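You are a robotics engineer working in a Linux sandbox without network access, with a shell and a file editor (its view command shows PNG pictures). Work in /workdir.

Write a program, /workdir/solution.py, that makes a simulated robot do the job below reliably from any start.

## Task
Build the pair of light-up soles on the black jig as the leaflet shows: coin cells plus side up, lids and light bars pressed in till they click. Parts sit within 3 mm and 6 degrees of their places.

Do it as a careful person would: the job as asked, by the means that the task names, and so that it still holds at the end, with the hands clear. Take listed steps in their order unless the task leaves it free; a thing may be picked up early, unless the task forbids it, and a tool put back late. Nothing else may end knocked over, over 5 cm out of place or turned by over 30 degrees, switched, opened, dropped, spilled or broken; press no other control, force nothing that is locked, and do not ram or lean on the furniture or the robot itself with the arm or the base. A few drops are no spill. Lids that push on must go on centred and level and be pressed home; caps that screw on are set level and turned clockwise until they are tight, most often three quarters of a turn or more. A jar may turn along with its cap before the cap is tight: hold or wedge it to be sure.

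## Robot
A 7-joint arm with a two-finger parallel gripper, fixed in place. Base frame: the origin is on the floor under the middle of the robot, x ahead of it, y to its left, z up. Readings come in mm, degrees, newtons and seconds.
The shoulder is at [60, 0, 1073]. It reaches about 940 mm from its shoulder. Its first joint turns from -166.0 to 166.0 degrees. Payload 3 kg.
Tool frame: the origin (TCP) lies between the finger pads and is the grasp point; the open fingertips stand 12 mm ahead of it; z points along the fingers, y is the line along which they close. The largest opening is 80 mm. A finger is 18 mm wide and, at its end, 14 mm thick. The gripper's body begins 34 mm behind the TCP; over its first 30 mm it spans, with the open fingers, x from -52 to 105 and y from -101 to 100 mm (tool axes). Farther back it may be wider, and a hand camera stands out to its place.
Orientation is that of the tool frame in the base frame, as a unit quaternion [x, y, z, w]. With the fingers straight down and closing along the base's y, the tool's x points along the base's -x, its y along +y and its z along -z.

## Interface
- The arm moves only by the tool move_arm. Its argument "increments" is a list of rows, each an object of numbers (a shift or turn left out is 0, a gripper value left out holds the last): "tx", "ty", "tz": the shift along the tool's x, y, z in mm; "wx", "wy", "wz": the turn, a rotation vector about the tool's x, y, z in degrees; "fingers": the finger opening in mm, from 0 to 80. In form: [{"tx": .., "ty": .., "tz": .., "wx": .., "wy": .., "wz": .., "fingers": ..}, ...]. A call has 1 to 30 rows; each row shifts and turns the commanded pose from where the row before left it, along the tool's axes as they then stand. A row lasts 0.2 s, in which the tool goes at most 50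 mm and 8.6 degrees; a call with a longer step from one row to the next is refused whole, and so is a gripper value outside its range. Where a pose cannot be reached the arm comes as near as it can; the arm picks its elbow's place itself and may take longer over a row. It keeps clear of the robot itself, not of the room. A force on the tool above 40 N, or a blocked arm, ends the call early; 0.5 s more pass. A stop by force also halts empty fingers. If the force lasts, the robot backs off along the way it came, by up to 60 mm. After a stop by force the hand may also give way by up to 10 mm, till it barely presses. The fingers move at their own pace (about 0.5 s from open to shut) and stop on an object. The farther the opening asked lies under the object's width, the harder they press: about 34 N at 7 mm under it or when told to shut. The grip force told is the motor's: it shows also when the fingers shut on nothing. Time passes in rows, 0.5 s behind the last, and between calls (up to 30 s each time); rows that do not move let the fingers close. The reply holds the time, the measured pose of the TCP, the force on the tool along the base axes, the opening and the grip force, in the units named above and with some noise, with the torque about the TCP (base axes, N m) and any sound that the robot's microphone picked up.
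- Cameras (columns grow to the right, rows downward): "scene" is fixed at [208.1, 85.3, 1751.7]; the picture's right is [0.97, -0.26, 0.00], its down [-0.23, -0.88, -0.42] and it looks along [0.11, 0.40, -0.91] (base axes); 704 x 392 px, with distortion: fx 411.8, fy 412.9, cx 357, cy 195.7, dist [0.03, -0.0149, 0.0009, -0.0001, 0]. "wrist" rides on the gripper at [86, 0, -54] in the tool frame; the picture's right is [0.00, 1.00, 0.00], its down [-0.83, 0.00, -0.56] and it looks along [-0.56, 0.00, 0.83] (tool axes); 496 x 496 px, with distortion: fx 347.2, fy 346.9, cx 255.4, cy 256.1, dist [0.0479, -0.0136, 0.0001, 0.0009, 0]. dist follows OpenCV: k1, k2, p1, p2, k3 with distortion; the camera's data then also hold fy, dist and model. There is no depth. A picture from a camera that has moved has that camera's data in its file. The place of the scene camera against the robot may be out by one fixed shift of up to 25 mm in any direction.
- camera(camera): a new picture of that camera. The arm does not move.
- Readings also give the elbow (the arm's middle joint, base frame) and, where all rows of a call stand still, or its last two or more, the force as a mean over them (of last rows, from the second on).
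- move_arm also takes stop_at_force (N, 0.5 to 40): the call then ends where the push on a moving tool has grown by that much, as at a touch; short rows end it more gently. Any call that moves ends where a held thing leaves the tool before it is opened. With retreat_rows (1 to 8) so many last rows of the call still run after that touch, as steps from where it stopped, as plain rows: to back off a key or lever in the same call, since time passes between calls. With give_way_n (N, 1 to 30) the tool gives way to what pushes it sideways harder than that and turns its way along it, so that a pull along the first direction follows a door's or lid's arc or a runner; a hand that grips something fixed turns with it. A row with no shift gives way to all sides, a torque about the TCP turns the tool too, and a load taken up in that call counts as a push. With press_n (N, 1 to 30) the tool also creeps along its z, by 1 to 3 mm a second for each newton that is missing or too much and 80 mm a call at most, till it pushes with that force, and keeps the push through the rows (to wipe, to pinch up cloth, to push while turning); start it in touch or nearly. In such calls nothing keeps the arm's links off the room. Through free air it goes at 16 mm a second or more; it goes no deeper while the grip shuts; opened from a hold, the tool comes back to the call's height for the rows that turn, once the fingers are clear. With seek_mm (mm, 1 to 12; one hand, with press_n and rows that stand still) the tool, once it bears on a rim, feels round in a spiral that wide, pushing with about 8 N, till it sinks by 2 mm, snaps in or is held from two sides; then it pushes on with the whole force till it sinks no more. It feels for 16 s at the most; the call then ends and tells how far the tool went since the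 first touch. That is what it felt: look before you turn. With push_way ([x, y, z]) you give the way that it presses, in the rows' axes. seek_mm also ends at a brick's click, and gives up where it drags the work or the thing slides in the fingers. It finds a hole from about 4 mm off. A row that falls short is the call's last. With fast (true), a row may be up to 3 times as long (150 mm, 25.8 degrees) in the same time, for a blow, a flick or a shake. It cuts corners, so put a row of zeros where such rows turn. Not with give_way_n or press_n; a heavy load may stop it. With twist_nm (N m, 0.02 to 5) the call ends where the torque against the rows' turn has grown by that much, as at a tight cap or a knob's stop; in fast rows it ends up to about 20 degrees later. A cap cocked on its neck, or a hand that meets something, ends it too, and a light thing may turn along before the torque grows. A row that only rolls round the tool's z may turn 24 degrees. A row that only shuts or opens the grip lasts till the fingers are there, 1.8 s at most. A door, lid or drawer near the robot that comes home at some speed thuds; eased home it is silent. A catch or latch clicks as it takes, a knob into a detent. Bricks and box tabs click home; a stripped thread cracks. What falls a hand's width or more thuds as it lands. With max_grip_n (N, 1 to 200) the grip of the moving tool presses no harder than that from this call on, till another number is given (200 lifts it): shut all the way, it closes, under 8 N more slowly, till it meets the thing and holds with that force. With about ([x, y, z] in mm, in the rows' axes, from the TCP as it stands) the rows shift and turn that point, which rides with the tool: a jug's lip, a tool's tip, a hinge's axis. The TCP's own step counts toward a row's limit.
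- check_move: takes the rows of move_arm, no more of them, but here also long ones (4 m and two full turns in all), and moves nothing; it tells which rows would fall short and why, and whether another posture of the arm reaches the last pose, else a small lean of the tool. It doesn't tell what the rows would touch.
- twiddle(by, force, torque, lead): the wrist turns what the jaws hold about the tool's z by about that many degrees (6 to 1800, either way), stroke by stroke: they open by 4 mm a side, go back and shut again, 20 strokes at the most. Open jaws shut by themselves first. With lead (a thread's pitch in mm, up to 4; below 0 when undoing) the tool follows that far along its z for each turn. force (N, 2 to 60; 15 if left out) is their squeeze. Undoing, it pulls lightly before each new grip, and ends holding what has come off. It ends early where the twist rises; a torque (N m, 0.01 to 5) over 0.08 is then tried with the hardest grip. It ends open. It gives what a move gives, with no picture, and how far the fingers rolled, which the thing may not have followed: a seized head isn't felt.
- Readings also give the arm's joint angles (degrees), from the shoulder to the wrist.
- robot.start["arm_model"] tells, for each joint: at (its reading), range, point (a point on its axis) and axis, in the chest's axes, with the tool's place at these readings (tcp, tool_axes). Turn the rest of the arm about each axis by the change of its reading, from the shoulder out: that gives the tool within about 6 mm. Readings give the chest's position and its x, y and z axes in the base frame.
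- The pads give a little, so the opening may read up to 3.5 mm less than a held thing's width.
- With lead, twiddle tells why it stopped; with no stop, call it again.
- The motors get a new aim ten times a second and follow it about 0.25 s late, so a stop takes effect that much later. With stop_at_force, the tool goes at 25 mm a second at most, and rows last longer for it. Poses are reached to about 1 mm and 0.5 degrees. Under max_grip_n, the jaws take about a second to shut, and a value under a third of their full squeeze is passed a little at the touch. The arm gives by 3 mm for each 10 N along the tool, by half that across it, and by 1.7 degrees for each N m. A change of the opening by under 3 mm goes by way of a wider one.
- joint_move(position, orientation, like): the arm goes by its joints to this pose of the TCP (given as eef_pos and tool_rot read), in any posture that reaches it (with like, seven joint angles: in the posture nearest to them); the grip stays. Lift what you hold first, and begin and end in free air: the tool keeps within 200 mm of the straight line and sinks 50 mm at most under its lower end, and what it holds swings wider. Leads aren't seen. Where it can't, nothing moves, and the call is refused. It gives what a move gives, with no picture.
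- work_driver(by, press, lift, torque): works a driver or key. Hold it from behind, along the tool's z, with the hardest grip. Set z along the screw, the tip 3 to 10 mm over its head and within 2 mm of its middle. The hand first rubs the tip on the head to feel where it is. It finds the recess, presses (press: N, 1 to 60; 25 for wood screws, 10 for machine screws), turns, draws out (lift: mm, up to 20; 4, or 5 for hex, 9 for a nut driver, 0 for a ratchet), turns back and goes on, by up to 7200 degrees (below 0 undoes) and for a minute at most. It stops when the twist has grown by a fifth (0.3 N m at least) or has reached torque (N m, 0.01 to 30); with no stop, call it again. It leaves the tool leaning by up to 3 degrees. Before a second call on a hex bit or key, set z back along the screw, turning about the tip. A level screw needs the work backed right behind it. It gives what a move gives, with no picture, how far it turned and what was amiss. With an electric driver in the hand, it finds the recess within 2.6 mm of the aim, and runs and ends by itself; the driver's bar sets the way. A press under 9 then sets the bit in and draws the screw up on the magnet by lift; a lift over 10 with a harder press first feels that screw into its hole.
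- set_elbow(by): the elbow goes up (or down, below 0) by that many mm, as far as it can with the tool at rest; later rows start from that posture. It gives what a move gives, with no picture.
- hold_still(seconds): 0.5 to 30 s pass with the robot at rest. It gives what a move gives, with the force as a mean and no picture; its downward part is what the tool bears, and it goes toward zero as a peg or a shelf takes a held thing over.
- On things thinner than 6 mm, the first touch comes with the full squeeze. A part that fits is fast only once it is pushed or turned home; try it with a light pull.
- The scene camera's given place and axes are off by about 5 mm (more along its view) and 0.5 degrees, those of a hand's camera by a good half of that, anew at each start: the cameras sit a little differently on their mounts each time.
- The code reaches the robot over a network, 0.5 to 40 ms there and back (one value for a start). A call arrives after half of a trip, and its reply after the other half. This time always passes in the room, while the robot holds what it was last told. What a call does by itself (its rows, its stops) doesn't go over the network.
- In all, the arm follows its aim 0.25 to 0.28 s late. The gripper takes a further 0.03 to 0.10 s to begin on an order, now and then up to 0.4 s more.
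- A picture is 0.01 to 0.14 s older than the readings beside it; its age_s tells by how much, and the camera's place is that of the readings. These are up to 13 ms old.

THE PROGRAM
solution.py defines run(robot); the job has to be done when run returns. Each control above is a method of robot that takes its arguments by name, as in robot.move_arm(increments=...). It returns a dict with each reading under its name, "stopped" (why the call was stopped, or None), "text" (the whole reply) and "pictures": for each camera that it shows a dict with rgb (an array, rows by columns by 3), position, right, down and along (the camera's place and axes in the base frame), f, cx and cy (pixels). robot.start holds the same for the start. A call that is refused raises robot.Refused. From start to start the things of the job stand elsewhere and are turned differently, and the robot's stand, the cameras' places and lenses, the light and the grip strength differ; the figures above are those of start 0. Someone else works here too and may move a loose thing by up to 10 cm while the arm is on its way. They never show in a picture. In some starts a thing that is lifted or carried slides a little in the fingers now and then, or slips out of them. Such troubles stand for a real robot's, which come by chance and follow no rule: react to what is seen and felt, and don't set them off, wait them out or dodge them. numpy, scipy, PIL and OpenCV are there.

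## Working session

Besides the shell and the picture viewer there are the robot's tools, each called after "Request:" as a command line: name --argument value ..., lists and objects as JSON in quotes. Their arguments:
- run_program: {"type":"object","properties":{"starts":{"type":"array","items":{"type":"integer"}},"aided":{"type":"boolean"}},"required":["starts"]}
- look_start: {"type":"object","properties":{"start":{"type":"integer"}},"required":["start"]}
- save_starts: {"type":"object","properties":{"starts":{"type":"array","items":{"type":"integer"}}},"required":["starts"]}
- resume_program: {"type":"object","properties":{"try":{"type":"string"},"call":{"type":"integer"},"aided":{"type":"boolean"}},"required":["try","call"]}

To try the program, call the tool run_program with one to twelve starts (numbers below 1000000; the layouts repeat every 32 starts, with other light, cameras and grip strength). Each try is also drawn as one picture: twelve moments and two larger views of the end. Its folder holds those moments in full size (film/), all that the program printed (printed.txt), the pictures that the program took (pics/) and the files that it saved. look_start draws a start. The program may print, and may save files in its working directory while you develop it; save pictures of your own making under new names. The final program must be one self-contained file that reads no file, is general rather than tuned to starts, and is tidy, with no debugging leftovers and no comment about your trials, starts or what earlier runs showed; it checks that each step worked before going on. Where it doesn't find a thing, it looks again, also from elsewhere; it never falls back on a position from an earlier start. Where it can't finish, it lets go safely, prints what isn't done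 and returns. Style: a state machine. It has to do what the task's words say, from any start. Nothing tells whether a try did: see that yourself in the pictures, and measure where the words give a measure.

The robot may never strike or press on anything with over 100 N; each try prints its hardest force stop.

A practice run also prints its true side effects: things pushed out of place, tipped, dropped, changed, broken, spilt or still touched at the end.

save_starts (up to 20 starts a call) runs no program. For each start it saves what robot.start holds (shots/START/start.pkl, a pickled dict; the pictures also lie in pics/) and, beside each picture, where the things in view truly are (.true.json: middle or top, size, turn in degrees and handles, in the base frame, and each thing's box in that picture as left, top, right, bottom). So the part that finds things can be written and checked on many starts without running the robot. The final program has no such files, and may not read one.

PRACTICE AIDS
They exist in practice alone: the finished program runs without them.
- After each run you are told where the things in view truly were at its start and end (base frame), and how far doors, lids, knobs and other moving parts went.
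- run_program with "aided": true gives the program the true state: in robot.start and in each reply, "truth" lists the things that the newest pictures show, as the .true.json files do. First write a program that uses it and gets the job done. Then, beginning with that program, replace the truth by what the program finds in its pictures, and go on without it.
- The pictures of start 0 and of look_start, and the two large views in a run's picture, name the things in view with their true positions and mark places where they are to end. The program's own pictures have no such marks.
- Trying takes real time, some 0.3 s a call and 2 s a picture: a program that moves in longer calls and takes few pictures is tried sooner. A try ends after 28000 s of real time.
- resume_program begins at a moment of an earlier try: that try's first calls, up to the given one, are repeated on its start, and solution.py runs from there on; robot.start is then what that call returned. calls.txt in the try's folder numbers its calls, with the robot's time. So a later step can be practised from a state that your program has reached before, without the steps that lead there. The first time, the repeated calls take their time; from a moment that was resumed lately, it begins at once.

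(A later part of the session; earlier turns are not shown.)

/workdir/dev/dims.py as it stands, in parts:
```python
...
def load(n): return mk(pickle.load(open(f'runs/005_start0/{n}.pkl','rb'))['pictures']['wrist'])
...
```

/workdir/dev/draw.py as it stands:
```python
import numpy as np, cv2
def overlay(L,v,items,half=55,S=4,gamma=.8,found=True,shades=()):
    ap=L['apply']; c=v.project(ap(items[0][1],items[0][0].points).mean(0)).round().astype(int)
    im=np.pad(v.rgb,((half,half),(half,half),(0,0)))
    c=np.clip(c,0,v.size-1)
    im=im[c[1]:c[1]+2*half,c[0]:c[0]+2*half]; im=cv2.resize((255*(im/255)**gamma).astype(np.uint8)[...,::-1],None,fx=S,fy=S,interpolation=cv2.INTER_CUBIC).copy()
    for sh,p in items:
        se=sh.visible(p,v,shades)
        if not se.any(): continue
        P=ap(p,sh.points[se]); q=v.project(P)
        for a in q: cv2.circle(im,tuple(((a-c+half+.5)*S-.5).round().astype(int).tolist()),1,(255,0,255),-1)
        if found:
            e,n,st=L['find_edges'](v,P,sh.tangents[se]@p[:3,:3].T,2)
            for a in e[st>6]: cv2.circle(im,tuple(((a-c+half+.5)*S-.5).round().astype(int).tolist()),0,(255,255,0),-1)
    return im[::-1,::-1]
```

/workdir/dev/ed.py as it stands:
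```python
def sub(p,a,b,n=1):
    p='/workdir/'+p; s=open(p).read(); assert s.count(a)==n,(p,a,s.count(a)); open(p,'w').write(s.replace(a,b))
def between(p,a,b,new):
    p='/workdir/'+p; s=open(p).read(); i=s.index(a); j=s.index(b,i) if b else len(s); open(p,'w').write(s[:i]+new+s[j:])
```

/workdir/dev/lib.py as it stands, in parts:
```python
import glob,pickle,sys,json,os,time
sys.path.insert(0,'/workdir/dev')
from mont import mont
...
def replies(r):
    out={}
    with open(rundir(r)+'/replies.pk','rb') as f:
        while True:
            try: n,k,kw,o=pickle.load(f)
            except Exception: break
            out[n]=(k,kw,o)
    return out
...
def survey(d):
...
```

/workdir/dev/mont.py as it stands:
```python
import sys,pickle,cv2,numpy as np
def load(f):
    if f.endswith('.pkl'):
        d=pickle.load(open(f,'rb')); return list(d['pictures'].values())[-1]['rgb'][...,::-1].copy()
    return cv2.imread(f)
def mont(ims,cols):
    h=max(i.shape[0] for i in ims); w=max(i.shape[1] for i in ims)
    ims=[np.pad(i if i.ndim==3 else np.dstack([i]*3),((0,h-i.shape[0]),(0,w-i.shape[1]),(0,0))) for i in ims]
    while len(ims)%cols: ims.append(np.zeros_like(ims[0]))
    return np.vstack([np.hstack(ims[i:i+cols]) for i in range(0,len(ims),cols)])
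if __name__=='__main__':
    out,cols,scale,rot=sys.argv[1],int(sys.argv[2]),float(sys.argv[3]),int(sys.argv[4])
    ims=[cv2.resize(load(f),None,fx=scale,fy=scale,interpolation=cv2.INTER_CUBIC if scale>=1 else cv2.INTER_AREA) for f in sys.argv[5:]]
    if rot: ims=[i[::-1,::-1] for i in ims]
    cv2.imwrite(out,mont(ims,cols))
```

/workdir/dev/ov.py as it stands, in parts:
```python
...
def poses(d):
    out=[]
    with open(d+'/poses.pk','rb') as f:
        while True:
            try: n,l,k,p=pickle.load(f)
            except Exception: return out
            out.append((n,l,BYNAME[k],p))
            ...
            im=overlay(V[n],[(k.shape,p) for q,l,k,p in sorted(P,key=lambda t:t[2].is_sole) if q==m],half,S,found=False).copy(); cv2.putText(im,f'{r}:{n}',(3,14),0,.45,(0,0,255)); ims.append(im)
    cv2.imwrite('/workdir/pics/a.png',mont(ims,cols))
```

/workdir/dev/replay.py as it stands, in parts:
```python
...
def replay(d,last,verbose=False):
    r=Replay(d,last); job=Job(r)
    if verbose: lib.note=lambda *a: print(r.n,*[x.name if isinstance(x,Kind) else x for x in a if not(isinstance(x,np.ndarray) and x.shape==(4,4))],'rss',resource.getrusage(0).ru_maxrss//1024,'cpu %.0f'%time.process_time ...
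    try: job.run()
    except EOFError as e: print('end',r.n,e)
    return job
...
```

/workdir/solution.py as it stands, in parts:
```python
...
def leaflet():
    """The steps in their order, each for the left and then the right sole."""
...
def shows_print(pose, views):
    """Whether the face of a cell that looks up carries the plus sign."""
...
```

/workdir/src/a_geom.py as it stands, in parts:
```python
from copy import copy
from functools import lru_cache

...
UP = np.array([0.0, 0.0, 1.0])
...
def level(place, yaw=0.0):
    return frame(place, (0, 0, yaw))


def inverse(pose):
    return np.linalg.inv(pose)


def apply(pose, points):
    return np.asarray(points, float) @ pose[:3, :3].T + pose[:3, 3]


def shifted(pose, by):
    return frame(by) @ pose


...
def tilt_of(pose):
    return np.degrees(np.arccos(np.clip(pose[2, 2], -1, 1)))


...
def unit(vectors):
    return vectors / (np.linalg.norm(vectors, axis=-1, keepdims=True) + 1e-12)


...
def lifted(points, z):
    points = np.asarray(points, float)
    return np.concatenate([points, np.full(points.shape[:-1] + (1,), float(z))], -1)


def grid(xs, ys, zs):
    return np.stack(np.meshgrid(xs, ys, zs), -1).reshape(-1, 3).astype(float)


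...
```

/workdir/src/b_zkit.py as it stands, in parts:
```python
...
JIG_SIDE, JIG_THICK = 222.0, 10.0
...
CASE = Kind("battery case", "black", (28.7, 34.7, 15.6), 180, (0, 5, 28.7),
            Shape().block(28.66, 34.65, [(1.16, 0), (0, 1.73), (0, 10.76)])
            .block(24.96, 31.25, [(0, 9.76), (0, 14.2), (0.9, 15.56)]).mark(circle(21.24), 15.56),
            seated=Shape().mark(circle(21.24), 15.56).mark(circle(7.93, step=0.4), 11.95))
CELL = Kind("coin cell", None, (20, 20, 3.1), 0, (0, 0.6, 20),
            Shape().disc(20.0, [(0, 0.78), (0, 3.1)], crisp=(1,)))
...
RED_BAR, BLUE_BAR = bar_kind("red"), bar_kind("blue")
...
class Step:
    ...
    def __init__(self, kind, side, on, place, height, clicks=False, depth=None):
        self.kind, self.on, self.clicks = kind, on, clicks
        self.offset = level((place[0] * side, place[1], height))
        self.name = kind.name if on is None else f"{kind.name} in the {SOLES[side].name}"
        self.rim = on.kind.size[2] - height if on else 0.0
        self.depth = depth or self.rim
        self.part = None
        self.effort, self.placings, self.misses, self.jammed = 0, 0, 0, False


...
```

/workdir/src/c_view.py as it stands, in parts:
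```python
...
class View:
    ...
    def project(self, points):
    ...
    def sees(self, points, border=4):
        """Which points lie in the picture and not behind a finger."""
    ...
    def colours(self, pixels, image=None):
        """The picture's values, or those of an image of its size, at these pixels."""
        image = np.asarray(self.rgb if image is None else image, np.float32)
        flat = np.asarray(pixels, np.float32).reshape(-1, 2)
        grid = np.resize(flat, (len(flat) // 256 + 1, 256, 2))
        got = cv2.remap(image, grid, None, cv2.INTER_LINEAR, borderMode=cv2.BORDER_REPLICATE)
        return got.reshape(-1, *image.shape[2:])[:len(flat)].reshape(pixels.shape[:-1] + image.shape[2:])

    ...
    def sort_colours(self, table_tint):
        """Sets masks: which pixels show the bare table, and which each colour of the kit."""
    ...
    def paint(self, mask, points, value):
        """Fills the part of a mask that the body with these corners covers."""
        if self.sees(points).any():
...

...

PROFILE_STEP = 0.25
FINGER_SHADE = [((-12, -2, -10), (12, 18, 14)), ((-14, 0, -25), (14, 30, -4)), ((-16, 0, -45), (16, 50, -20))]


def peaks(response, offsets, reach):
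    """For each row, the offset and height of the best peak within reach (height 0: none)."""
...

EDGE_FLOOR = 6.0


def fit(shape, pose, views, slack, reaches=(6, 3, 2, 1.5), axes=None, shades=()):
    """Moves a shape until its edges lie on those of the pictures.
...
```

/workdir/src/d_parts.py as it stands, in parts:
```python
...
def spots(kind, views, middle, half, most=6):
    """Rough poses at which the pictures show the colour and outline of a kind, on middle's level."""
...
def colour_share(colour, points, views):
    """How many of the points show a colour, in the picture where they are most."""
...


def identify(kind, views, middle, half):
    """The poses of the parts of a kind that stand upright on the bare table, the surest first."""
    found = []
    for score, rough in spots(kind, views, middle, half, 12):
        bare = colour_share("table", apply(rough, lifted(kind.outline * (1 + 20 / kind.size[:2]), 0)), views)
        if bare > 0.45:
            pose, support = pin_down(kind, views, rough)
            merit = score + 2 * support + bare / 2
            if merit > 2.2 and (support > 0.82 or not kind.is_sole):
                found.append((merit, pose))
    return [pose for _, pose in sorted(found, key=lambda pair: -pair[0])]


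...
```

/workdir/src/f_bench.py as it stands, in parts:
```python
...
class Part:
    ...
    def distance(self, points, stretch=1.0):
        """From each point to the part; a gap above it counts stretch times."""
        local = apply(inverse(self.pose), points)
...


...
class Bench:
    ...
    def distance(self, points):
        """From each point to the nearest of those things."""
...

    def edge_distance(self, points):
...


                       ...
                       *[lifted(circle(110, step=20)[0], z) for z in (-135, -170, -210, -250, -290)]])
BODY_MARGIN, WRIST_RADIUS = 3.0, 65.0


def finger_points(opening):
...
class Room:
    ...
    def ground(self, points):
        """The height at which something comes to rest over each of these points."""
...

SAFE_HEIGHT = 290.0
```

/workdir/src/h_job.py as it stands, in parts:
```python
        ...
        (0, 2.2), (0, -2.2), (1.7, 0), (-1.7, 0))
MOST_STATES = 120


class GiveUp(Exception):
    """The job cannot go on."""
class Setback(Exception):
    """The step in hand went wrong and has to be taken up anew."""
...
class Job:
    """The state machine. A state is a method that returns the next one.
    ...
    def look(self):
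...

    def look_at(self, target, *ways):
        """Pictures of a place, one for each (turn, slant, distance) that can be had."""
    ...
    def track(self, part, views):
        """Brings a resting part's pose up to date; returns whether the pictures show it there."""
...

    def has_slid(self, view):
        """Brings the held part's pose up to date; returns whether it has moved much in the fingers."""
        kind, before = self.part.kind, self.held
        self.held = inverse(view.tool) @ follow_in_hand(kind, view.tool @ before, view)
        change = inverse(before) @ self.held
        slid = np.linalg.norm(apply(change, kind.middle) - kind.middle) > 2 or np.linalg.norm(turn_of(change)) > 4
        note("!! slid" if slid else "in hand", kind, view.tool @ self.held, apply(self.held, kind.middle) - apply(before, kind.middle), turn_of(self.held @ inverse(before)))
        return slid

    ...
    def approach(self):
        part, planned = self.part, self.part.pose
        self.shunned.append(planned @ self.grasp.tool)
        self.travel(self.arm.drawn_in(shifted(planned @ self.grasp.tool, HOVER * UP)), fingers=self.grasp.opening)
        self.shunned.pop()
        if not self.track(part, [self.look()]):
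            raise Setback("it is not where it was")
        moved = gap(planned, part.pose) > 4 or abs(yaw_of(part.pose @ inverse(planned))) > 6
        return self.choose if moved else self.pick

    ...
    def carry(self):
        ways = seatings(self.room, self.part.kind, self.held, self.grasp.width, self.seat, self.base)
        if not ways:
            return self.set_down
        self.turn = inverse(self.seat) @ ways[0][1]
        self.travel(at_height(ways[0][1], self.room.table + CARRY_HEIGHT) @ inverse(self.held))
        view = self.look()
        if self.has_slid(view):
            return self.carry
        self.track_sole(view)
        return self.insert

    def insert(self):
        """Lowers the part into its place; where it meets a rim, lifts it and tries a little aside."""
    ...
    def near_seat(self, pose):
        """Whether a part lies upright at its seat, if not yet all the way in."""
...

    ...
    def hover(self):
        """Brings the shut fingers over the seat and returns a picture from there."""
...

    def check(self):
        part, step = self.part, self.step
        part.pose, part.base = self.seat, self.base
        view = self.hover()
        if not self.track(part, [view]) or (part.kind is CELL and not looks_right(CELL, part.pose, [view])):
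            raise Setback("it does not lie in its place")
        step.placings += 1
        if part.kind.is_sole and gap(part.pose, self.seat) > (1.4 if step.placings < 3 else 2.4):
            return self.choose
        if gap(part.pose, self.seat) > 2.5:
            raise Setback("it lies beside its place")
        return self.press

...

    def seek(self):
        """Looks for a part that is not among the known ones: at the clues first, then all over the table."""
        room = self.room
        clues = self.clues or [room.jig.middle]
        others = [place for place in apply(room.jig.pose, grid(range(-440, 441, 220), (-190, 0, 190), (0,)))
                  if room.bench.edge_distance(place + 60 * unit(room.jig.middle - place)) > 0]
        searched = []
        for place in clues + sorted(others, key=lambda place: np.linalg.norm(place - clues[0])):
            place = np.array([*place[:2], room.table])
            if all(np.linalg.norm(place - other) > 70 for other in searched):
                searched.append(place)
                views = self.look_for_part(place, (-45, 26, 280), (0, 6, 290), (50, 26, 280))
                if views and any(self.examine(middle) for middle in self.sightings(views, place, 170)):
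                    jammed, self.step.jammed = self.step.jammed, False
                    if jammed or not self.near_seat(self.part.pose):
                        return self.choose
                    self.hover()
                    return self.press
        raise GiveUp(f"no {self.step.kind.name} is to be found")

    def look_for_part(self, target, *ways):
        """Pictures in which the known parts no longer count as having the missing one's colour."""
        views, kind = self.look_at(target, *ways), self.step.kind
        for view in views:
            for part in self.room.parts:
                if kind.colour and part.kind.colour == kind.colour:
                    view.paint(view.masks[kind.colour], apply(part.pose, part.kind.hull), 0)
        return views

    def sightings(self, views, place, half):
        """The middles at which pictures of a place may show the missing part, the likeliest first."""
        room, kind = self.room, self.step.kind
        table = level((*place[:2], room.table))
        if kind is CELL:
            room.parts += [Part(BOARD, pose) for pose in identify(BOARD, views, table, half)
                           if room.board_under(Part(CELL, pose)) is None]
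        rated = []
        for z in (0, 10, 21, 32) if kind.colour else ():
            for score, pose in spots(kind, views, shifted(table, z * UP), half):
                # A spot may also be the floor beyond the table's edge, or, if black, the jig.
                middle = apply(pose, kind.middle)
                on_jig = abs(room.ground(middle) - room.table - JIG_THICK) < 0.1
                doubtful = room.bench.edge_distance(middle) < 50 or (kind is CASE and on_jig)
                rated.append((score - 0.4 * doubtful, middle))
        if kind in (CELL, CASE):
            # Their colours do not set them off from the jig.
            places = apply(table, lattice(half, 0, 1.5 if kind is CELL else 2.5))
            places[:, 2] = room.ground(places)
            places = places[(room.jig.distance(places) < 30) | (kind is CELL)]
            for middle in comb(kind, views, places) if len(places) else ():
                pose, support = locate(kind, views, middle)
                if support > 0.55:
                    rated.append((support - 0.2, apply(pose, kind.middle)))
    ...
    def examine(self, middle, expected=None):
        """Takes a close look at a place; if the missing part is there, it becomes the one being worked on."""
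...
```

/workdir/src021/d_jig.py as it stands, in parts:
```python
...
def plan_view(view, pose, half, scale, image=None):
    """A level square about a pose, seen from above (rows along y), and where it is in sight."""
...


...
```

```bash
cd /workdir && grep -n -A22 "DROP" runs/031_start147/steps.txt | tail -50 | cut -c1-150; ls runs/031_start147; cat > /tmp/t3.py <<'E'
import sys; sys.path.insert(0,'/workdir/dev')
from lib import *
d='/workdir/runs/031_start147'
R=replies(d); jig=pickle.load(open(d+'/cal.pk','rb'))[0]; jig=shifted(jig,-10*UP)
last=None
for n,(k,kw,o) in R.items():
    T=[(t['name'],np.round(apply(inverse(jig),t['centre']),0).tolist(),t.get('size')) for t in o.get('truth',{}).get('things',[]) if 'case' in t['name']] if isinstance(o.get('truth'),dict) else [(t['name'],np.round(apply(inverse(jig),t['centre']),0).tolist(),t.get('size')) for t in o.get('truth',[]) if 'case' in t['name']]
    if k=='camera' and T!=last: print(n,T); last=T
E
python /tmp/t3.py | cut -c1-220 | tail -50
```

```text
29-98 found [164.7 29.5 11.0] 0.00
30-98 == right sole [586.9 361.0 740.3] pitch 0.00 twist 20.85 width 58
31-100 track right sole 0.94 [-0.2 -0.1] -0.03
32-103 at [0.6 0.4 0.4]
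33-105 gripped right sole 57.40 0.84 [-0.4 -0.4 -0.1]
34-108 in hand right sole [0.0 -0.0 0.0] [0.0 -0.0 -0.0]
35-110 in hand right sole [0.0 0.0 0.0] [-0.0 -0.0 -0.0]
36-114 down [-0.2 -0.1 0.1] left -0.00 False [-0.3 0.6 -1.1] 
37-117 elbow [0.4 42.0 43.3 117.6 -46.4 38.9 -150.3] [17.8 34.2 25.5 119.6 -26.6 31.7 -162.5]
38-119 track right sole 0.94 [0.0 -0.2] 0.01
39-122 pressed 4.00 0.20 
40-123 == battery case in the left sole [267.4 420.5 740.3] pitch 0.00 twist 17.55 width 28.70
41-125 track battery case 0.99 [-0.0 0.4] -0.10
42-128 at [-0.1 -0.0 -0.2]
43-130 gripped battery case 27.60 0.96 [-0.0 -0.0 0.4]
44:134 DROP
45-134 !! it slipped from the fingers
46-140 sighting 0.83 [-51.0 -58.4 28.8]
47-146 sighting 0.83 [-51.0 -59.1 28.8]
48-146 examined 0.94 [-51.3 -58.1 25.9] 0.25
49-146 found [-51.3 -58.1 25.9] 0.25
50-148 track left sole 0.91 [-0.2 0.2] 0.03
51-151 pressed 4.00 0.22 
52-152 == battery case in the right sole [331.6 272.4 739.8] pitch 0.01 twist -26.13 width 28.70
53-154 track battery case 0.99 [-0.2 0.3] 0.15
54-157 at [0.1 0.2 -0.1]
55-159 gripped battery case 27.90 0.90 [-0.3 0.0 -0.0]
56:162 DROP
57-162 !! it slipped from the fingers
58-169 sighting 0.54 [-56.3 -127.9 39.8]
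59-175 sighting 0.08 [-54.9 -101.8 7.8]
60-175 examined 0.57 [-57.4 -99.6 2.6] 165.39
61-175 sighting 0.52 [51.2 -60.0 28.8]
62-181 sighting 0.58 [52.6 -59.3 28.8]
63-181 examined 0.00
64-181 sighting 0.38 [71.0 -127.9 39.8]
65-187 sighting 0.45 [68.1 -114.4 39.8]
66-187 examined 0.40 [69.1 -112.0 32.9] 77.14
67-187 sighting 0.36 [68.1 -68.1 54.4]
68-193 sighting 0.52 [52.5 -58.9 28.8]
69-193 examined 0.00
70-194 elbow [88.0 17.1 -42.9 132.7 19.4 35.8 42.9] [75.9 14.6 -31.0 133.0 12.4 34.8 47.7]
71-197 elbow [63.5 -7.7 -39.3 149.3 1.7 42.2 45.9] [63.5 -7.8 -39.4 149.3 1.7 42.2 45.9]
72-200 elbow [59.8 14.8 -39.0 121.1 8.4 76.1 -6.9] [59.8 14.7 -39.0 121.1 8.4 76.0 -6.8]
73-202 sighting 0.61 [116.7 -55.7 28.8]
74-203 elbow [58.3 -7.6 -39.8 148.4 -16.9 43.8 -40.3] [58.3 -7.5 -39.8 148.3 -16.8 43.9 -40.2]
75-208 elbow [68.2 36.8 -35.2 100.4 19.4 74.7 -13.0] [46.0 31.6 -9.3 100.9 4.7 72.2 -3.1]
76-210 sighting 0.31 [43.2 -56.4 39.8]
77-210 examined 0.00
78-210 sighting 0.39 [94.1 -117.9 39.8]
cal.pk
calls.txt
film
film.png
log.txt
pics
poses.pk
printed.txt
replies.pk
solution.py
steps.txt
4 [('battery case', [48.0, -214.0, 8.0], [29.0, 35.0, 16.0]), ('battery case', [-103.0, -155.0, 8.0], [29.0, 35.0, 16.0])]
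6 [('battery case', [48.0, -214.0, 8.0], [29.0, 35.0, 16.0])]
12 [('battery case', [48.0, -214.0, 8.0], [29.0, 35.0, 16.0]), ('battery case', [-103.0, -155.0, 8.0], [29.0, 35.0, 16.0])]
16 [('battery case', [48.0, -214.0, 8.0], [29.0, 35.0, 16.0])]
22 [('battery case', [48.0, -214.0, 8.0], [29.0, 35.0, 16.0]), ('battery case', [-103.0, -155.0, 8.0], [29.0, 35.0, 16.0])]
26 [('battery case', [48.0, -214.0, 8.0], [29.0, 35.0, 16.0])]
32 [('battery case', [48.0, -214.0, 8.0], [29.0, 35.0, 16.0]), ('battery case', [-103.0, -155.0, 8.0], [29.0, 35.0, 16.0])]
36 [('battery case', [48.0, -214.0, 8.0], [29.0, 35.0, 16.0])]
38 [('battery case', [48.0, -214.0, 8.0], [29.0, 35.0, 16.0]), ('battery case', [-103.0, -155.0, 8.0], [29.0, 35.0, 16.0])]
50 [('battery case', [48.0, -214.0, 8.0], [29.0, 35.0, 16.0])]
108 [('battery case', [48.0, -214.0, 8.0], [29.0, 35.0, 16.0]), ('battery case', [-103.0, -155.0, 8.0], [29.0, 35.0, 16.0])]
110 [('battery case', [48.0, -214.0, 8.0], [29.0, 35.0, 16.0])]
125 [('battery case', [48.0, -214.0, 8.0], [29.0, 35.0, 16.0]), ('battery case', [-103.0, -155.0, 8.0], [29.0, 35.0, 16.0])]
136 [('battery case', [48.0, -214.0, 8.0], [29.0, 35.0, 16.0]), ('battery case', [-52.0, -58.0, 27.0], [29.0, 35.0, 16.0])]
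154 [('battery case', [48.0, -214.0, 8.0], [29.0, 35.0, 16.0])]
159 [('battery case', [47.0, -213.0, 8.0], [29.0, 35.0, 16.0])]
165 [('battery case', [55.0, -218.0, 8.0], [29.0, 35.0, 16.0]), ('battery case', [-52.0, -58.0, 27.0], [29.0, 35.0, 16.0])]
196 [('battery case', [55.0, -218.0, 8.0], [29.0, 35.0, 16.0])]
202 [('battery case', [55.0, -218.0, 8.0], [29.0, 35.0, 16.0]), ('battery case', [-52.0, -58.0, 27.0], [29.0, 35.0, 16.0])]
207 [('battery case', [55.0, -218.0, 8.0], [29.0, 35.0, 16.0])]
212 [('battery case', [55.0, -218.0, 8.0], [29.0, 35.0, 16.0]), ('battery case', [-52.0, -58.0, 27.0], [29.0, 35.0, 16.0])]
216 [('battery case', [55.0, -218.0, 8.0], [29.0, 35.0, 16.0])]
218 [('battery case', [55.0, -218.0, 8.0], [29.0, 35.0, 16.0]), ('battery case', [-52.0, -58.0, 27.0], [29.0, 35.0, 16.0])]
220 [('battery case', [55.0, -218.0, 8.0], [29.0, 35.0, 16.0])]
224 [('battery case', [55.0, -218.0, 8.0], [29.0, 35.0, 16.0]), ('battery case', [-52.0, -58.0, 27.0], [29.0, 35.0, 16.0])]
226 [('battery case', [55.0, -218.0, 8.0], [29.0, 35.0, 16.0])]
230 [('battery case', [55.0, -218.0, 8.0], [29.0, 35.0, 16.0]), ('battery case', [-52.0, -58.0, 27.0], [29.0, 35.0, 16.0])]
236 [('battery case', [55.0, -218.0, 8.0], [29.0, 35.0, 16.0])]
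248 [('battery case', [55.0, -218.0, 8.0], [29.0, 35.0, 16.0]), ('battery case', [-52.0, -58.0, 27.0], [29.0, 35.0, 16.0])]
256 [('battery case', [55.0, -218.0, 8.0], [29.0, 35.0, 16.0])]
260 [('battery case', [55.0, -218.0, 8.0], [29.0, 35.0, 16.0]), ('battery case', [-52.0, -58.0, 27.0], [29.0, 35.0, 16.0])]
290 [('battery case', [55.0, -218.0, 8.0], [29.0, 35.0, 16.0])]
296 [('battery case', [55.0, -218.0, 8.0], [29.0, 35.0, 16.0]), ('battery case', [-52.0, -58.0, 27.0], [29.0, 35.0, 16.0])]
302 [('battery case', [55.0, -218.0, 8.0], [29.0, 35.0, 16.0])]
308 [('battery case', [55.0, -218.0, 8.0], [29.0, 35.0, 16.0]), ('battery case', [-52.0, -58.0, 27.0], [29.0, 35.0, 16.0])]
310 [('battery case', [55.0, -218.0, 8.0], [29.0, 35.0, 16.0])]
320 [('battery case', [55.0, -218.0, 8.0], [29.0, 35.0, 16.0]), ('battery case', [-52.0, -58.0, 27.0], [29.0, 35.0, 16.0])]
324 [('battery case', [55.0, -218.0, 8.0], [29.0, 35.0, 16.0])]
338 [('battery case', [55.0, -218.0, 8.0], [29.0, 35.0, 16.0]), ('battery case', [-52.0, -58.0, 27.0], [29.0, 35.0, 16.0])]
350 [('battery case', [55.0, -218.0, 8.0], [29.0, 35.0, 16.0])]
374 [('battery case', [55.0, -218.0, 8.0], [29.0, 35.0, 16.0]), ('battery case', [-52.0, -58.0, 27.0], [29.0, 35.0, 16.0])]
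380 [('battery case', [55.0, -218.0, 8.0], [29.0, 35.0, 16.0])]
```

```bash
cd /workdir && cat > /tmp/t4.py <<'E'
import sys; sys.path.insert(0,'/workdir/dev')
from replay import *
import lib
d='/workdir/runs/031_start147'; lib.note=lambda *a:None
job=replay(d,163); V={v.n:v for v in survey(d)[2]}
room=job.room
vs=[V[n] for n in (165,167,169)]
for v in vs: v.sort_colours(job.table_tint)
job.look_at=lambda *a: vs
vs=job.look_for_part(None)
place=np.array([*job.clues[0][:2],room.table]); print(apply(inverse(room.jig.pose),place))
for z in (0,10,21,32):
    for s,p in spots(CASE,vs,shifted(level(place),z*UP),170):
        m=apply(p,CASE.middle); print(z,round(s,2),apply(inverse(room.jig.pose),m),'edge',room.bench.edge_distance(m),'bench',room.bench.distance(np.array([*m[:2],room.table+30])))
m=apply(room.jig.pose,(55,-218,8)); print(room.bench.edge_distance(m),room.bench.distance(np.array([*m[:2],room.table+30])))
cv2.imwrite('/workdir/pics/a.png',np.vstack([np.hstack([v.rgb[...,::-1] for v in vs]),np.hstack([np.dstack([v.masks['black']*255]*3) for v in vs])]))
E
python /tmp/t4.py
```

```text
left sole: it is not where it was
right sole: it slipped from the fingers
battery case in the left sole: it slipped from the fingers
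battery case in the right sole: it slipped from the fingers
end 163 
[  46.96 -214.14    0.  ]
0 0.76 [  55.45 -219.79    7.8 ] edge 36.0 bench 372.2633476451852
0 0.56 [ -81.77 -105.28    7.8 ] edge 152.0 bench 264.3709515056448
0 0.5 [ 96.41 -62.8    7.8 ] edge 192.0 bench 216.453228204155
0 0.49 [  59.65 -102.41    7.8 ] edge 152.0 bench 256.382526705702
0 0.48 [100.64 -30.27   7.8 ] edge 224.0 bench 185.31717742176016
0 0.47 [  95.01 -100.98    7.8 ] edge 156.0 bench 252.38858928247924
10 0.61 [  55.45 -222.62   17.8 ] edge 32.0 bench 376.26054802490256
10 0.54 [ 99.23 -28.86  17.8 ] edge 228.0 bench 181.3288599928818
10 0.53 [ 52.57 -50.09  17.8 ] edge 204.0 bench 204.47982785595258
10 0.48 [ 95.   -67.04  17.8 ] edge 188.0 bench 220.44500447957535
10 0.48 [ -73.28 -110.94   17.8 ] edge 144.0 bench 272.360055808483
10 0.46 [  7.31 -41.62  17.8 ] edge 216.0 bench 196.43750978798133
21 0.53 [  4.48 -50.1   28.8 ] edge 204.0 bench 208.47062143141417
21 0.52 [ -64.79 -119.42   28.8 ] edge 136.0 bench 279.5012353927798
21 0.52 [ 51.15 -59.99  28.8 ] edge 196.0 bench 212.46176126540982
21 0.48 [ 96.4  -26.03  28.8 ] edge 228.0 bench 180.54362353736008
21 0.46 [  58.28 -222.62   28.8 ] edge 32.0 bench 376.26054802490256
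21 0.41 [  30.05 -392.33   28.8 ] edge -136.0 bench 438.5923156738281
32 0.56 [  5.9  -54.34  39.8 ] edge 200.0 bench 212.46176126540982
32 0.54 [ -56.3 -127.9   39.8] edge 128.0 bench 285.9181564325227
32 0.4 [  21.56 -378.19   39.8 ] edge -124.0 bench 424.2295227050781
32 0.38 [  70.98 -127.86   39.8 ] edge 128.0 bench 280.349781523011
32 0.36 [ 90.74 -20.38  39.8 ] edge 236.0 bench 172.5688268488837
32 0.34 [  88.03 -376.76   39.8 ] edge -120.0 bench 491.44189453125
40.0 368.26620806150544
```

View /workdir/pics/a.png

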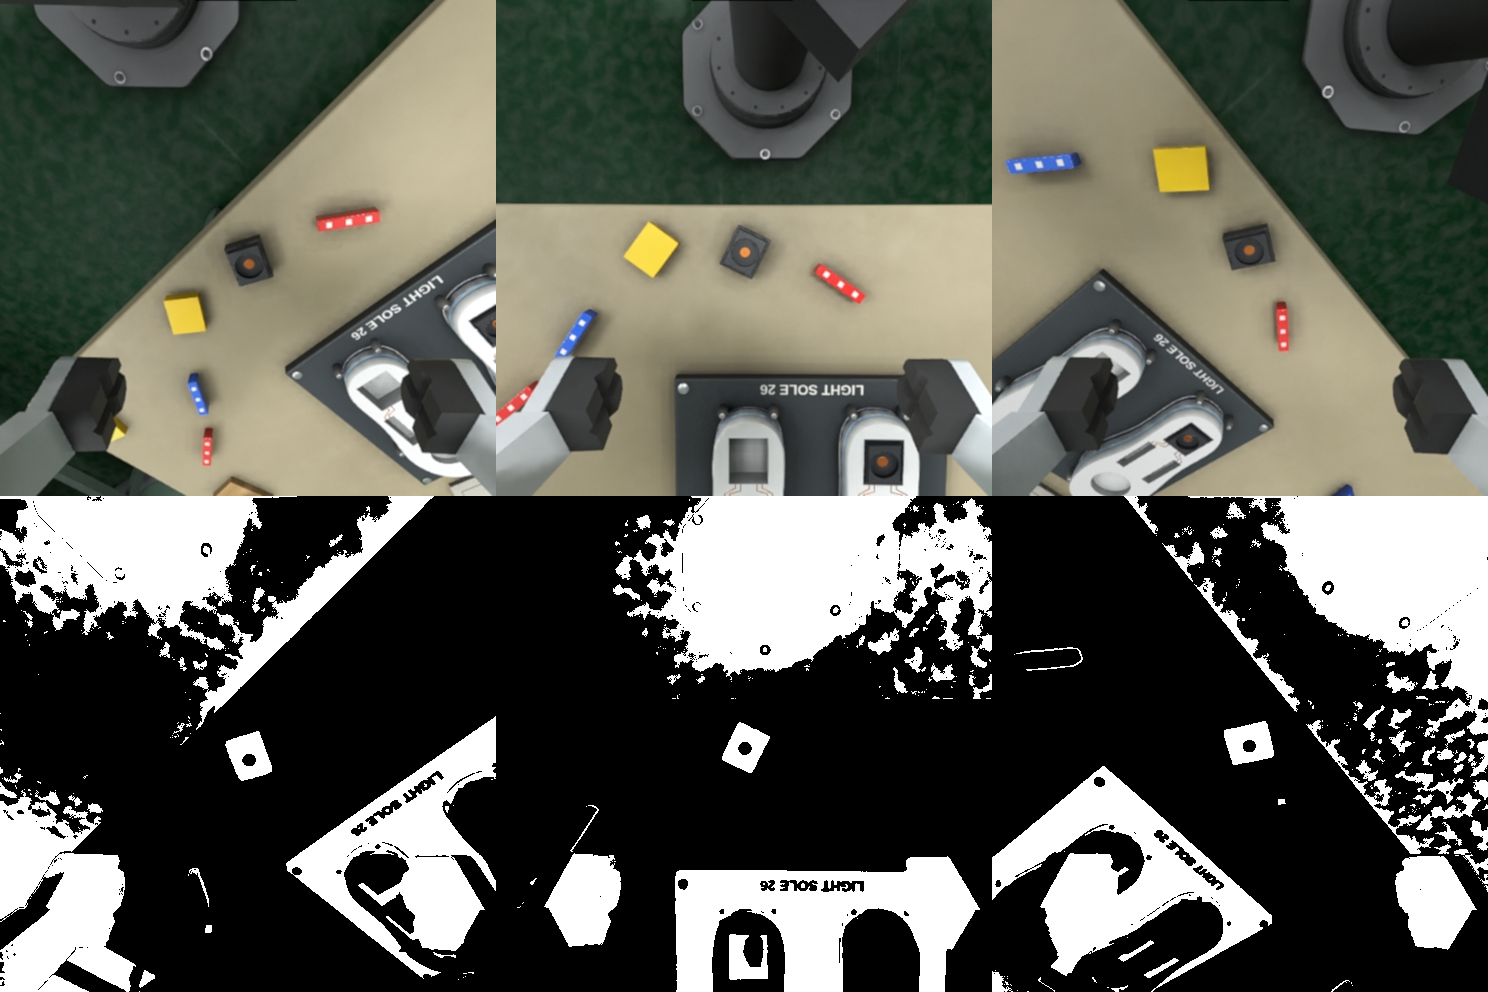

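```bash
cd /workdir && cat > /tmp/t5.py <<'E'
import sys; sys.path.insert(0,'/workdir/dev')
from replay import *
import lib
d='/workdir/runs/031_start140'; lib.note=lambda *a:None
job=replay(d,496); V={v.n:v for v in survey(d)[2]}
room=job.room
m=np.array([522,292,784.]); print(apply(inverse(room.jig.pose),m))
ns=[n for n in V if n>495 and V[n].sees(m[None])[0]]; print(ns)
ims=[]
for n in ns[:6]:
    v=V[n]; u=np.clip(v.project(m).astype(int),60,435); ims.append(cv2.resize(v.rgb[u[1]-60:u[1]+60,u[0]-60:u[0]+60,::-1],None,fx=2,fy=2))
cv2.imwrite('/workdir/pics/a.png',np.hstack(ims))
vs=[V[n] for n in sorted(V) if n>495][:3]; print([v.n for v in vs])
for v in vs: v.sort_colours(job.table_tint)
job.look_at=lambda *a: vs
vs=job.look_for_part(None)
place=np.array([*job.clues[0][:2],room.table]); print(apply(inverse(room.jig.pose),place))
for z in (0,10,21,32):
    for s,p in spots(BLUE_BAR,vs,shifted(level(place),z*UP),170):
        m=apply(p,CASE.middle); print(z,round(s,2),apply(inverse(room.jig.pose),m),'edge',room.bench.edge_distance(m),'bench',room.bench.distance(np.array([*m[:2],room.table+30])))
E
python /tmp/t5.py | tail -20
```

```text
right sole: it slipped from the fingers
coin cell in the left sole: it slipped from the fingers
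coin cell in the right sole: it slipped from the fingers
end 272 diverged at 272: move_arm for camera
[-32.46 -14.79  43.7 ]
[497, 499, 501, 503, 529, 531]
[497, 499, 501]
[275.47  41.66   0.  ]
```

View /workdir/pics/a.png

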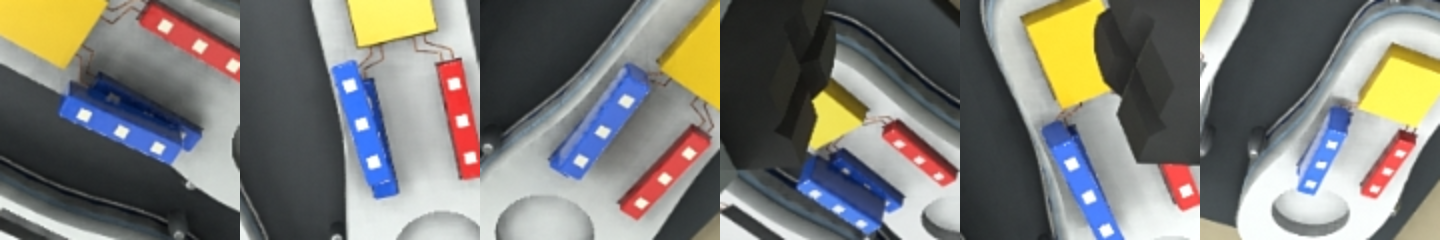

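```bash
cd /workdir && cp -r src src031 && cat > /tmp/e1.py <<'E'
import sys; sys.path.insert(0,'/workdir/dev')
from ed import *
p='/workdir/src/h_job.py'
sub(p,'''                # A spot may also be the floor beyond the table's edge, or, if black, the jig.
                middle = apply(pose, kind.middle)
                on_jig = abs(room.ground(middle) - room.table - JIG_THICK) < 0.1
                doubtful = room.bench.edge_distance(middle) < 50 or (kind is CASE and on_jig)
                rated.append((score - 0.4 * doubtful, middle))
''','''                # A spot that nothing bears is most likely something farther off, and a black one may be the jig.
                middle = apply(pose, kind.middle)
                afloat = pose[2, 3] > room.ground(apply(pose, kind.hull)).max() + 11
                on_jig = abs(room.ground(middle) - room.table - JIG_THICK) < 0.1
                doubtful = afloat or room.bench.edge_distance(middle) < 15 or (kind is CASE and on_jig)
                rated.append((score - 0.4 * doubtful + 0.2 * bare_share(kind, pose, views), middle))
''',1)
between(p,'''    def seek(self):''','''    def sightings(''','''    def seek(self):
        """Looks for a part that is not among the known ones: at the clues first, then all over the table."""
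        room, step = self.room, self.step
        clues = self.clues or [room.jig.middle]
        others = [place for place in apply(room.jig.pose, grid(range(-440, 441, 220), (-190, 0, 190), (0,)))
                  if room.bench.edge_distance(place + 60 * unit(room.jig.middle - place)) > 0]
        searched = []
        for place in clues + sorted(others, key=lambda place: np.linalg.norm(place - clues[0])):
            place = np.array([*place[:2], room.table])
            if all(np.linalg.norm(place - other) > 70 for other in searched):
                searched.append(place)
                views = self.look_for_part(place, *SEARCH_VIEWS[step.sought_in_vain])
                if views and any(self.examine(middle) for middle in self.sightings(views, place, 170)):
                    jammed, step.jammed, step.sought_in_vain = step.jammed, False, False
                    if jammed or not self.near_seat(self.part.pose):
                        return self.choose
                    self.hover()
                    return self.press
        if step.sought_in_vain:
            raise GiveUp(f"no {step.kind.name} is to be found")
        step.sought_in_vain = True
        return self.seek

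    def look_for_part(self, target, *ways):
        """Pictures in which known parts of the missing one's colour are blanked out.

        After a vain search they are not, for it may lie on one of them.
        """
        views, kind = self.look_at(target, *ways), self.step.kind
        for view in views:
            for part in self.room.parts:
                if kind.colour and part.kind.colour == kind.colour and not self.step.sought_in_vain:
                    view.paint(view.masks[kind.colour], apply(part.pose, part.kind.hull), 0)
        return views

''')
sub(p,'''MOST_STATES = 120
''','''SEARCH_VIEWS = (((-45, 26, 280), (0, 6, 290), (50, 26, 280)), ((-75, 18, 260), (25, 2, 270), (85, 18, 260)))
MOST_STATES = 120
''',1)
p='/workdir/src/b_zkit.py'
sub(p,'''        self.effort, self.placings, self.misses, self.jammed = 0, 0, 0, False
''','''        self.effort = self.placings = self.misses = 0
        self.jammed = self.sought_in_vain = False
''',1)
p='/workdir/src/d_parts.py'
sub(p,'''def identify(kind''','''def bare_share(kind, pose, views):
    """How much of a ring round a part shows the bare table."""
    return colour_share("table", apply(pose, lifted(kind.outline * (1 + 20 / kind.size[:2]), 0)), views)


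def identify(kind''',1)
sub(p,'''        bare = colour_share("table", apply(rough, lifted(kind.outline * (1 + 20 / kind.size[:2]), 0)), views)
''','''        bare = bare_share(kind, rough, views)
''',1)
E
cat dev/ed.py; python /tmp/e1.py && sed -n '/def seek/,/def examine/p' src/h_job.py | head -80
```

```text
def sub(p,a,b,n=1):
    p='/workdir/'+p; s=open(p).read(); assert s.count(a)==n,(p,a,s.count(a)); open(p,'w').write(s.replace(a,b))
def between(p,a,b,new):
    p='/workdir/'+p; s=open(p).read(); i=s.index(a); j=s.index(b,i) if b else len(s); open(p,'w').write(s[:i]+new+s[j:])Traceback (most recent call last):
  File "/tmp/e1.py", line 4, in <module>
    sub(p,'''                # A spot may also be the floor beyond the table's edge, or, if black, the jig.
    ~~~^^^^^^^^^^^^^^^^^^^^^^^^^^^^^^^^^^^^^^^^^^^^^^^^^^^^^^^^^^^^^^^^^^^^^^^^^^^^^^^^^^^^^^^^^^^^^^^^^^^^
                    middle = apply(pose, kind.middle)
                    ^^^^^^^^^^^^^^^^^^^^^^^^^^^^^^^^^
    ...<8 lines>...
                    rated.append((score - 0.4 * doubtful + 0.2 * bare_share(kind, pose, views), middle))
                    ^^^^^^^^^^^^^^^^^^^^^^^^^^^^^^^^^^^^^^^^^^^^^^^^^^^^^^^^^^^^^^^^^^^^^^^^^^^^^^^^^^^^
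    ''',1)
    ^^^^^^
  File "/workdir/dev/ed.py", line 2, in sub
    p='/workdir/'+p; s=open(p).read(); assert s.count(a)==n,(p,a,s.count(a)); open(p,'w').write(s.replace(a,b))
                       ~~~~^^^
FileNotFoundError: [Errno 2] No such file or directory: '/workdir//workdir/src/h_job.py'
```

```bash
cd /workdir && sed -i "s#p='/workdir/src#p='src#" /tmp/e1.py && python /tmp/e1.py && cat > /tmp/t4.py <<'E'
import sys; sys.path.insert(0,'/workdir/dev')
from replay import *
import lib
d='/workdir/runs/031_start147'; lib.note=lambda *a:None
job=replay(d,163); V={v.n:v for v in survey(d)[2]}
room=job.room
vs=[V[n] for n in (165,167,169)]
for v in vs: v.sort_colours(job.table_tint)
job.look_at=lambda *a: vs
vs=job.look_for_part(None)
place=np.array([*job.clues[0][:2],room.table]); lib.note=print
list(job.sightings(vs,place,170))
E
python /tmp/t4.py | tail -5; python /tmp/t2.py | cut -c1-120
```

```text
end 163 
sighting 0.9591646939516068 [  55.45 -219.79    7.8 ]
sighting 0.6324677467346191 [ -64.79 -119.42   28.8 ]
sighting 0.5209926962852478 [ 51.15 -59.99  28.8 ]
sighting 0.3631067961165048 [ 68.11 -68.07  54.36]
right sole: it slipped from the fingers
battery case in the right sole: it slipped from the fingers
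end 152 
sighting 0.7952397614717484 [340.61 -61.38   7.8 ]
   edge 16.0
sighting 0.7638826185101579 [131.17 -91.77  14.82]
   edge 168.0
sighting 0.6209325566887856 [310.95 -31.65  28.8 ]
   edge 44.0
sighting 0.3582084313035011 [ 160.76 -257.73   39.8 ]
   edge 4.0
close
sighting 0.6600033640861511 [ 51.62 -57.39  28.8 ]
none
close
sighting 0.27014061659574506 [95.  93.   7.8]
0.6403785488958991 [98.46 94.58  2.99] 178.66896110600206
0.15 [0.89, 0.91, 0.84]
0.85 [0.97, 0.95, 0.78]
right sole: it slipped from the fingers
battery case in the right sole: it slipped from the fingers
end 148 
sighting 0.8467013984918594 [328.29 -55.57  17.8 ]
   edge 24.0
sighting 0.7136904761904761 [122.1  -77.72  12.99]
   edge 184.0
sighting 0.4112705498933792 [ 154.09 -254.76   39.8 ]
   edge 4.0
sighting 0.3118774428963661 [99.34 66.33 28.8 ]
   edge 248.0
close
sighting 0.5961309523809524 [121.93 -77.78  12.83]
0.8911353032659409 [121.87 -77.87  13.09] 29.500266674802994
0.15 [1.0, 0.93, 0.97]
0.85 [1.0, 1.0, 1.0]
right sole: it slipped from the fingers
battery case in the left sole: it slipped from the fingers
end 103 
sighting 0.9811358973383904 [ 318.3  -175.21   17.8 ]
   edge 24.0
sighting 0.9631493240594864 [  82.13 -179.31    7.8 ]
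   edge 76.0
sighting 0.36719817767653756 [  55.   -103.03   10.53]
   edge 152.0
sighting 0.36210526315789476 [-52.47 -96.89   6.35]
   edge 160.0
close
sighting 0.9115457683801651 [  81.88 -178.41    7.8 ]
0.8914100486223663 [  83.3  -177.06    7.57] 1.2683515945425
0.15 [0.96, 1.0, 0.83]
0.85 [1.0, 1.0, 0.82]
left sole: it slipped from the fingers
battery case in the right sole: it slipped from the fingers
end 133 
sighting 0.810426652431488 [ 50.63 -58.98  28.8 ]
   edge 196.0
sighting 0.3431143671274185 [   2.46 -251.29   28.8 ]
   edge 4.0
sighting 0.29850408285856245 [-93.64 -95.68   7.8 ]
   edge 160.0
sighting 0.26288860142230985 [95.95 88.08  7.8 ]
   edge 251.93799
close
sighting 0.8282361030578613 [ 52.  -59.2  28.8]
0.9863945578231292 [ 51.73 -58.13  26.45] 179.42163754936024
0.15 [1.0, 1.0, 1.0]
0.85 [0.77, 1.0, 0.77]
```

```bash
cd /workdir && cat > /tmp/t6.py <<'E'
import sys; sys.path.insert(0,'/workdir/dev')
from lib import *
def area(pose,view):
    face = pose @ level(CELL.size * UP * (pose[2, 2] > 0))
    disc = cv2.getStructuringElement(cv2.MORPH_ELLIPSE, (65, 65))
    rgb=plan_view(view, face, 8, 0.25)[0]
    grey = rgb.mean(-1) + 2
    s=grey / cv2.morphologyEx(grey, cv2.MORPH_CLOSE, np.ones((17, 17), np.uint8))
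    return ((s < 0.65) & (disc > 0)).sum() / 16, rgb
ims=[]
for d in sorted(glob.glob('/workdir/runs/01[89]_*')+glob.glob('/workdir/runs/021_*')+glob.glob('/workdir/runs/03[01]_*')):
    if not os.path.exists(d+'/replies.pk') or not os.path.exists(d+'/cal.pk'): continue
    V={v.n:v for v in survey(d)[2]}; out=[]
    with open(d+'/poses.pk','rb') as f:
        while True:
            try: n,w,k,p=pickle.load(f)
            except Exception: break
            if w=='track' and k=='coin cell' and n in V:
                a,rgb=area(p,V[n]); out.append('%.0f%s'%(a,'' if p[2,2]>.9 else 'v' if p[2,2]<-.9 else '/'))
                if a<12: ims.append(cv2.putText(np.ascontiguousarray(rgb[...,::-1].astype(np.uint8)),out[-1],(1,10),0,.35,(0,0,255)))
    print(d[-12:],*out)
while len(ims)%16: ims.append(ims[0]*0)
cv2.imwrite('/workdir/pics/a.png',np.vstack([np.hstack(ims[i:i+16]) for i in range(0,len(ims),16)]))
E
python /tmp/t6.py | cut -c1-150
```

```text
/018_start72 19 23 25 24
/018_start73 14 17 17 18
/018_start79 14 18 18 18
/018_start84 15 23 24 24
/018_start85 16 20 21 21
/018_start86 26 26 24 26
/018_start87 26 24 26 24
/018_start88 22 27 28 19 28
019_start106 25 26 25 26
/019_start89 25 24 26 25
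/019_start90 24 27 28 29
/019_start91 17 19 19 22
/019_start92 26 24 25 25
/019_start93 27 23 26 24
/019_start94 18 18 19 20
/019_start95 22 27 29 27
021_start106 25 26 22 27
021_start128 17 20 23 22
021_start129 28 25 26 26
021_start130 19 19 18 21 21
021_start131 22 21 24 22
021_start132 25 23 25 26
021_start133 30 27 28 28
/021_start94 18 18 18 21
030_start134 28 28 28 0v 0v 0v 0v 0v 0v 0v 0v 0v 0v 0v 0v 0v 30 29 29
030_start140 19 0v 0v 0v 0v 0v
030_start142 16 0v 28 26 27 30 26
030_start143 24 0v 27 26 24 26 26 26 24 26
030_start144 30 22 28 29 27 29
030_start145 14 18 18 19 19
030_start146 25 29 28 17 18 28
031_start140 22 0v 30 29 18 27 28
031_start146 23 28 29 18 0v 0v 0v 0v 24/ 27 27
031_start147
031_start148 15 25 23 24 25 26
031_start149 26 25 26 0v 0v 0v 0v 25/ 27 24
031_start150 29 29 28 28 23/ 28 30
031_start151 17 0v 0/ 0v 14/ 16 19/ 16 15 16 14 16/ 20/ 17 15
```

View /workdir/pics/a.png

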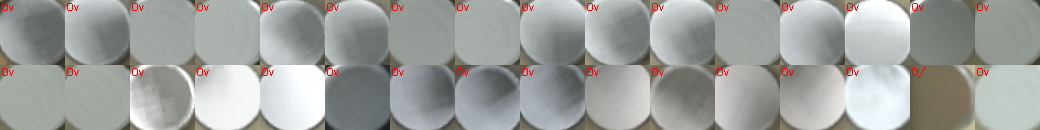

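```bash
cd /workdir && cat > /tmp/e2.py <<'E'
import sys; sys.path.insert(0,'/workdir/dev')
from ed import *
p='src/h_job.py'
sub(p,'''        if not self.track(part, [self.look()]):
            raise Setback("it is not where it was")
''','''        view = self.look()
        if not self.track(part, [view]):
            raise Setback("it is not where it was")
        self.check_plus_sign(view)
''')
sub(p,'''            raise Setback("it does not lie in its place")
''','''            raise Setback("it does not lie in its place")
        self.check_plus_sign(view)
''')
sub(p,'''    def has_slid(self, view):''','''    def check_plus_sign(self, view):
        """Raises a setback if a cell that is taken to lie plus side up shows no plus sign."""
        part = self.part
        if part.kind is CELL and tilt_of(part.pose) < 20 and not shows_print(part.pose, [view]):
            raise Setback("its plus sign does not show")

    def has_slid(self, view):''')
sub('src/a_geom.py','''from copy import copy
''','''"""Builds the pair of light-up soles on the jig, in the order of the leaflet.

The hand camera finds the jig, is calibrated on its print, and then finds the parts and maps what else stands
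on the table. Each part is looked at, picked, carried, lowered into its place, looked at again and pressed home.
A part that has been moved or has slipped is sought and taken anew. The state machine is the class Job.
"""
from copy import copy
''')
p='src/c_view.py'
sub(p,'''PROFILE_STEP = 0.25
FINGER_SHADE = [((-12, -2, -10), (12, 18, 14)), ((-14, 0, -25), (14, 30, -4)), ((-16, 0, -45), (16, 50, -20))]


''','')
sub(p,'''EDGE_FLOOR = 6.0


''','')
sub(p,''' pictures


def camera_pose''',''' pictures

PROFILE_STEP = 0.25  # pixels between the samples across an edge
EDGE_FLOOR = 6.0  # the least steepness that counts as an edge
FINGER_SHADE = [((-12, -2, -10), (12, 18, 14)), ((-14, 0, -25), (14, 30, -4)), ((-16, 0, -45), (16, 50, -20))]


def camera_pose''')
sub(p,'''        grid = np.resize(flat, (len(flat) // 256 + 1, 256, 2))
        got = cv2.remap(image, grid,''','''        rows = np.resize(flat, (len(flat) // 256 + 1, 256, 2))
        got = cv2.remap(image, rows,''')
p='src/f_bench.py'
sub(p,'''SAFE_HEIGHT = 290.0


''','')
sub(p,'''BODY_MARGIN, WRIST_RADIUS = 3.0, 65.0
''','''BODY_MARGIN, WRIST_RADIUS = 3.0, 65.0
SAFE_HEIGHT = 290.0  # over the table, for as long as there is no map of it
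''')
E
python /tmp/e2.py && sh final.sh && awk 'length>120{print FILENAME":"FNR": "$0}' src/*.py | grep -v 'note(' ; python -m pyflakes solution.py; python -m pycodestyle --max-line-length=120 solution.py | head
```

```text
src/b_zkit.py:55:         self.field = (cv2.distanceTransform(1 - inside, cv2.DIST_L2, 5) - cv2.distanceTransform(inside, cv2.DIST_L2, 5)) / 2
src/d_parts.py:27:         found.append((best.max(), middle @ level((column * scale - half, row * scale - half, 0), best_yaw[row, column])))
src/d_parts.py:144:         merit = (support - (0.41 if guess is expected else 0.45)) * sum(kind.shape.visible(pose, view, shades).sum() for view in views)
src/e_arm.py:80:         corner = np.arccos(min(1, (length ** 2 + self.forearm ** 2 - self.upper_arm ** 2) / (2 * length * self.forearm)))
src/g_grasp.py:190:             tried = sum(np.linalg.norm(turn_of(inverse(other) @ tool)) < 25 and gap(other, tool) < 12 for other in shunned)
src/h_job.py:196:             views = [View(picture) for picture in self.robot.start["pictures"].values()] if swing == 0 else [arm.overview(), arm.look()]
src/h_job.py:229:                 (0, 10, 250), (-85, 34, 220), (-40, 50, 190), (0, 40, 170), (45, 50, 190), (90, 34, 220), (125, 12, 250))])
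src/h_job.py:313:             self.turn = level((0, 0, 0), round(yaw_of(inverse(self.seat) @ part.pose) / (part.kind.period or 1)) * (part.kind.period or 1))
src/h_job.py:351:                 blocked = blocked or arm.home_in(shifted(tool, max(height, short) * UP), 0.35, step=1.5, stop_at_force=3.5)
src/h_job.py:556:             if (all(part.distance(middle) > 3 for part in known) and all(np.linalg.norm(middle - other) > 25 for other in tried)
src/h_job.py:558:                     and room.bench.edge_distance(middle) > 0 and middle[2] > room.ground(middle) - 8 and len(tried) < 4):
python3.13: No module named pyflakes
python3.13: No module named pycodestyle
```

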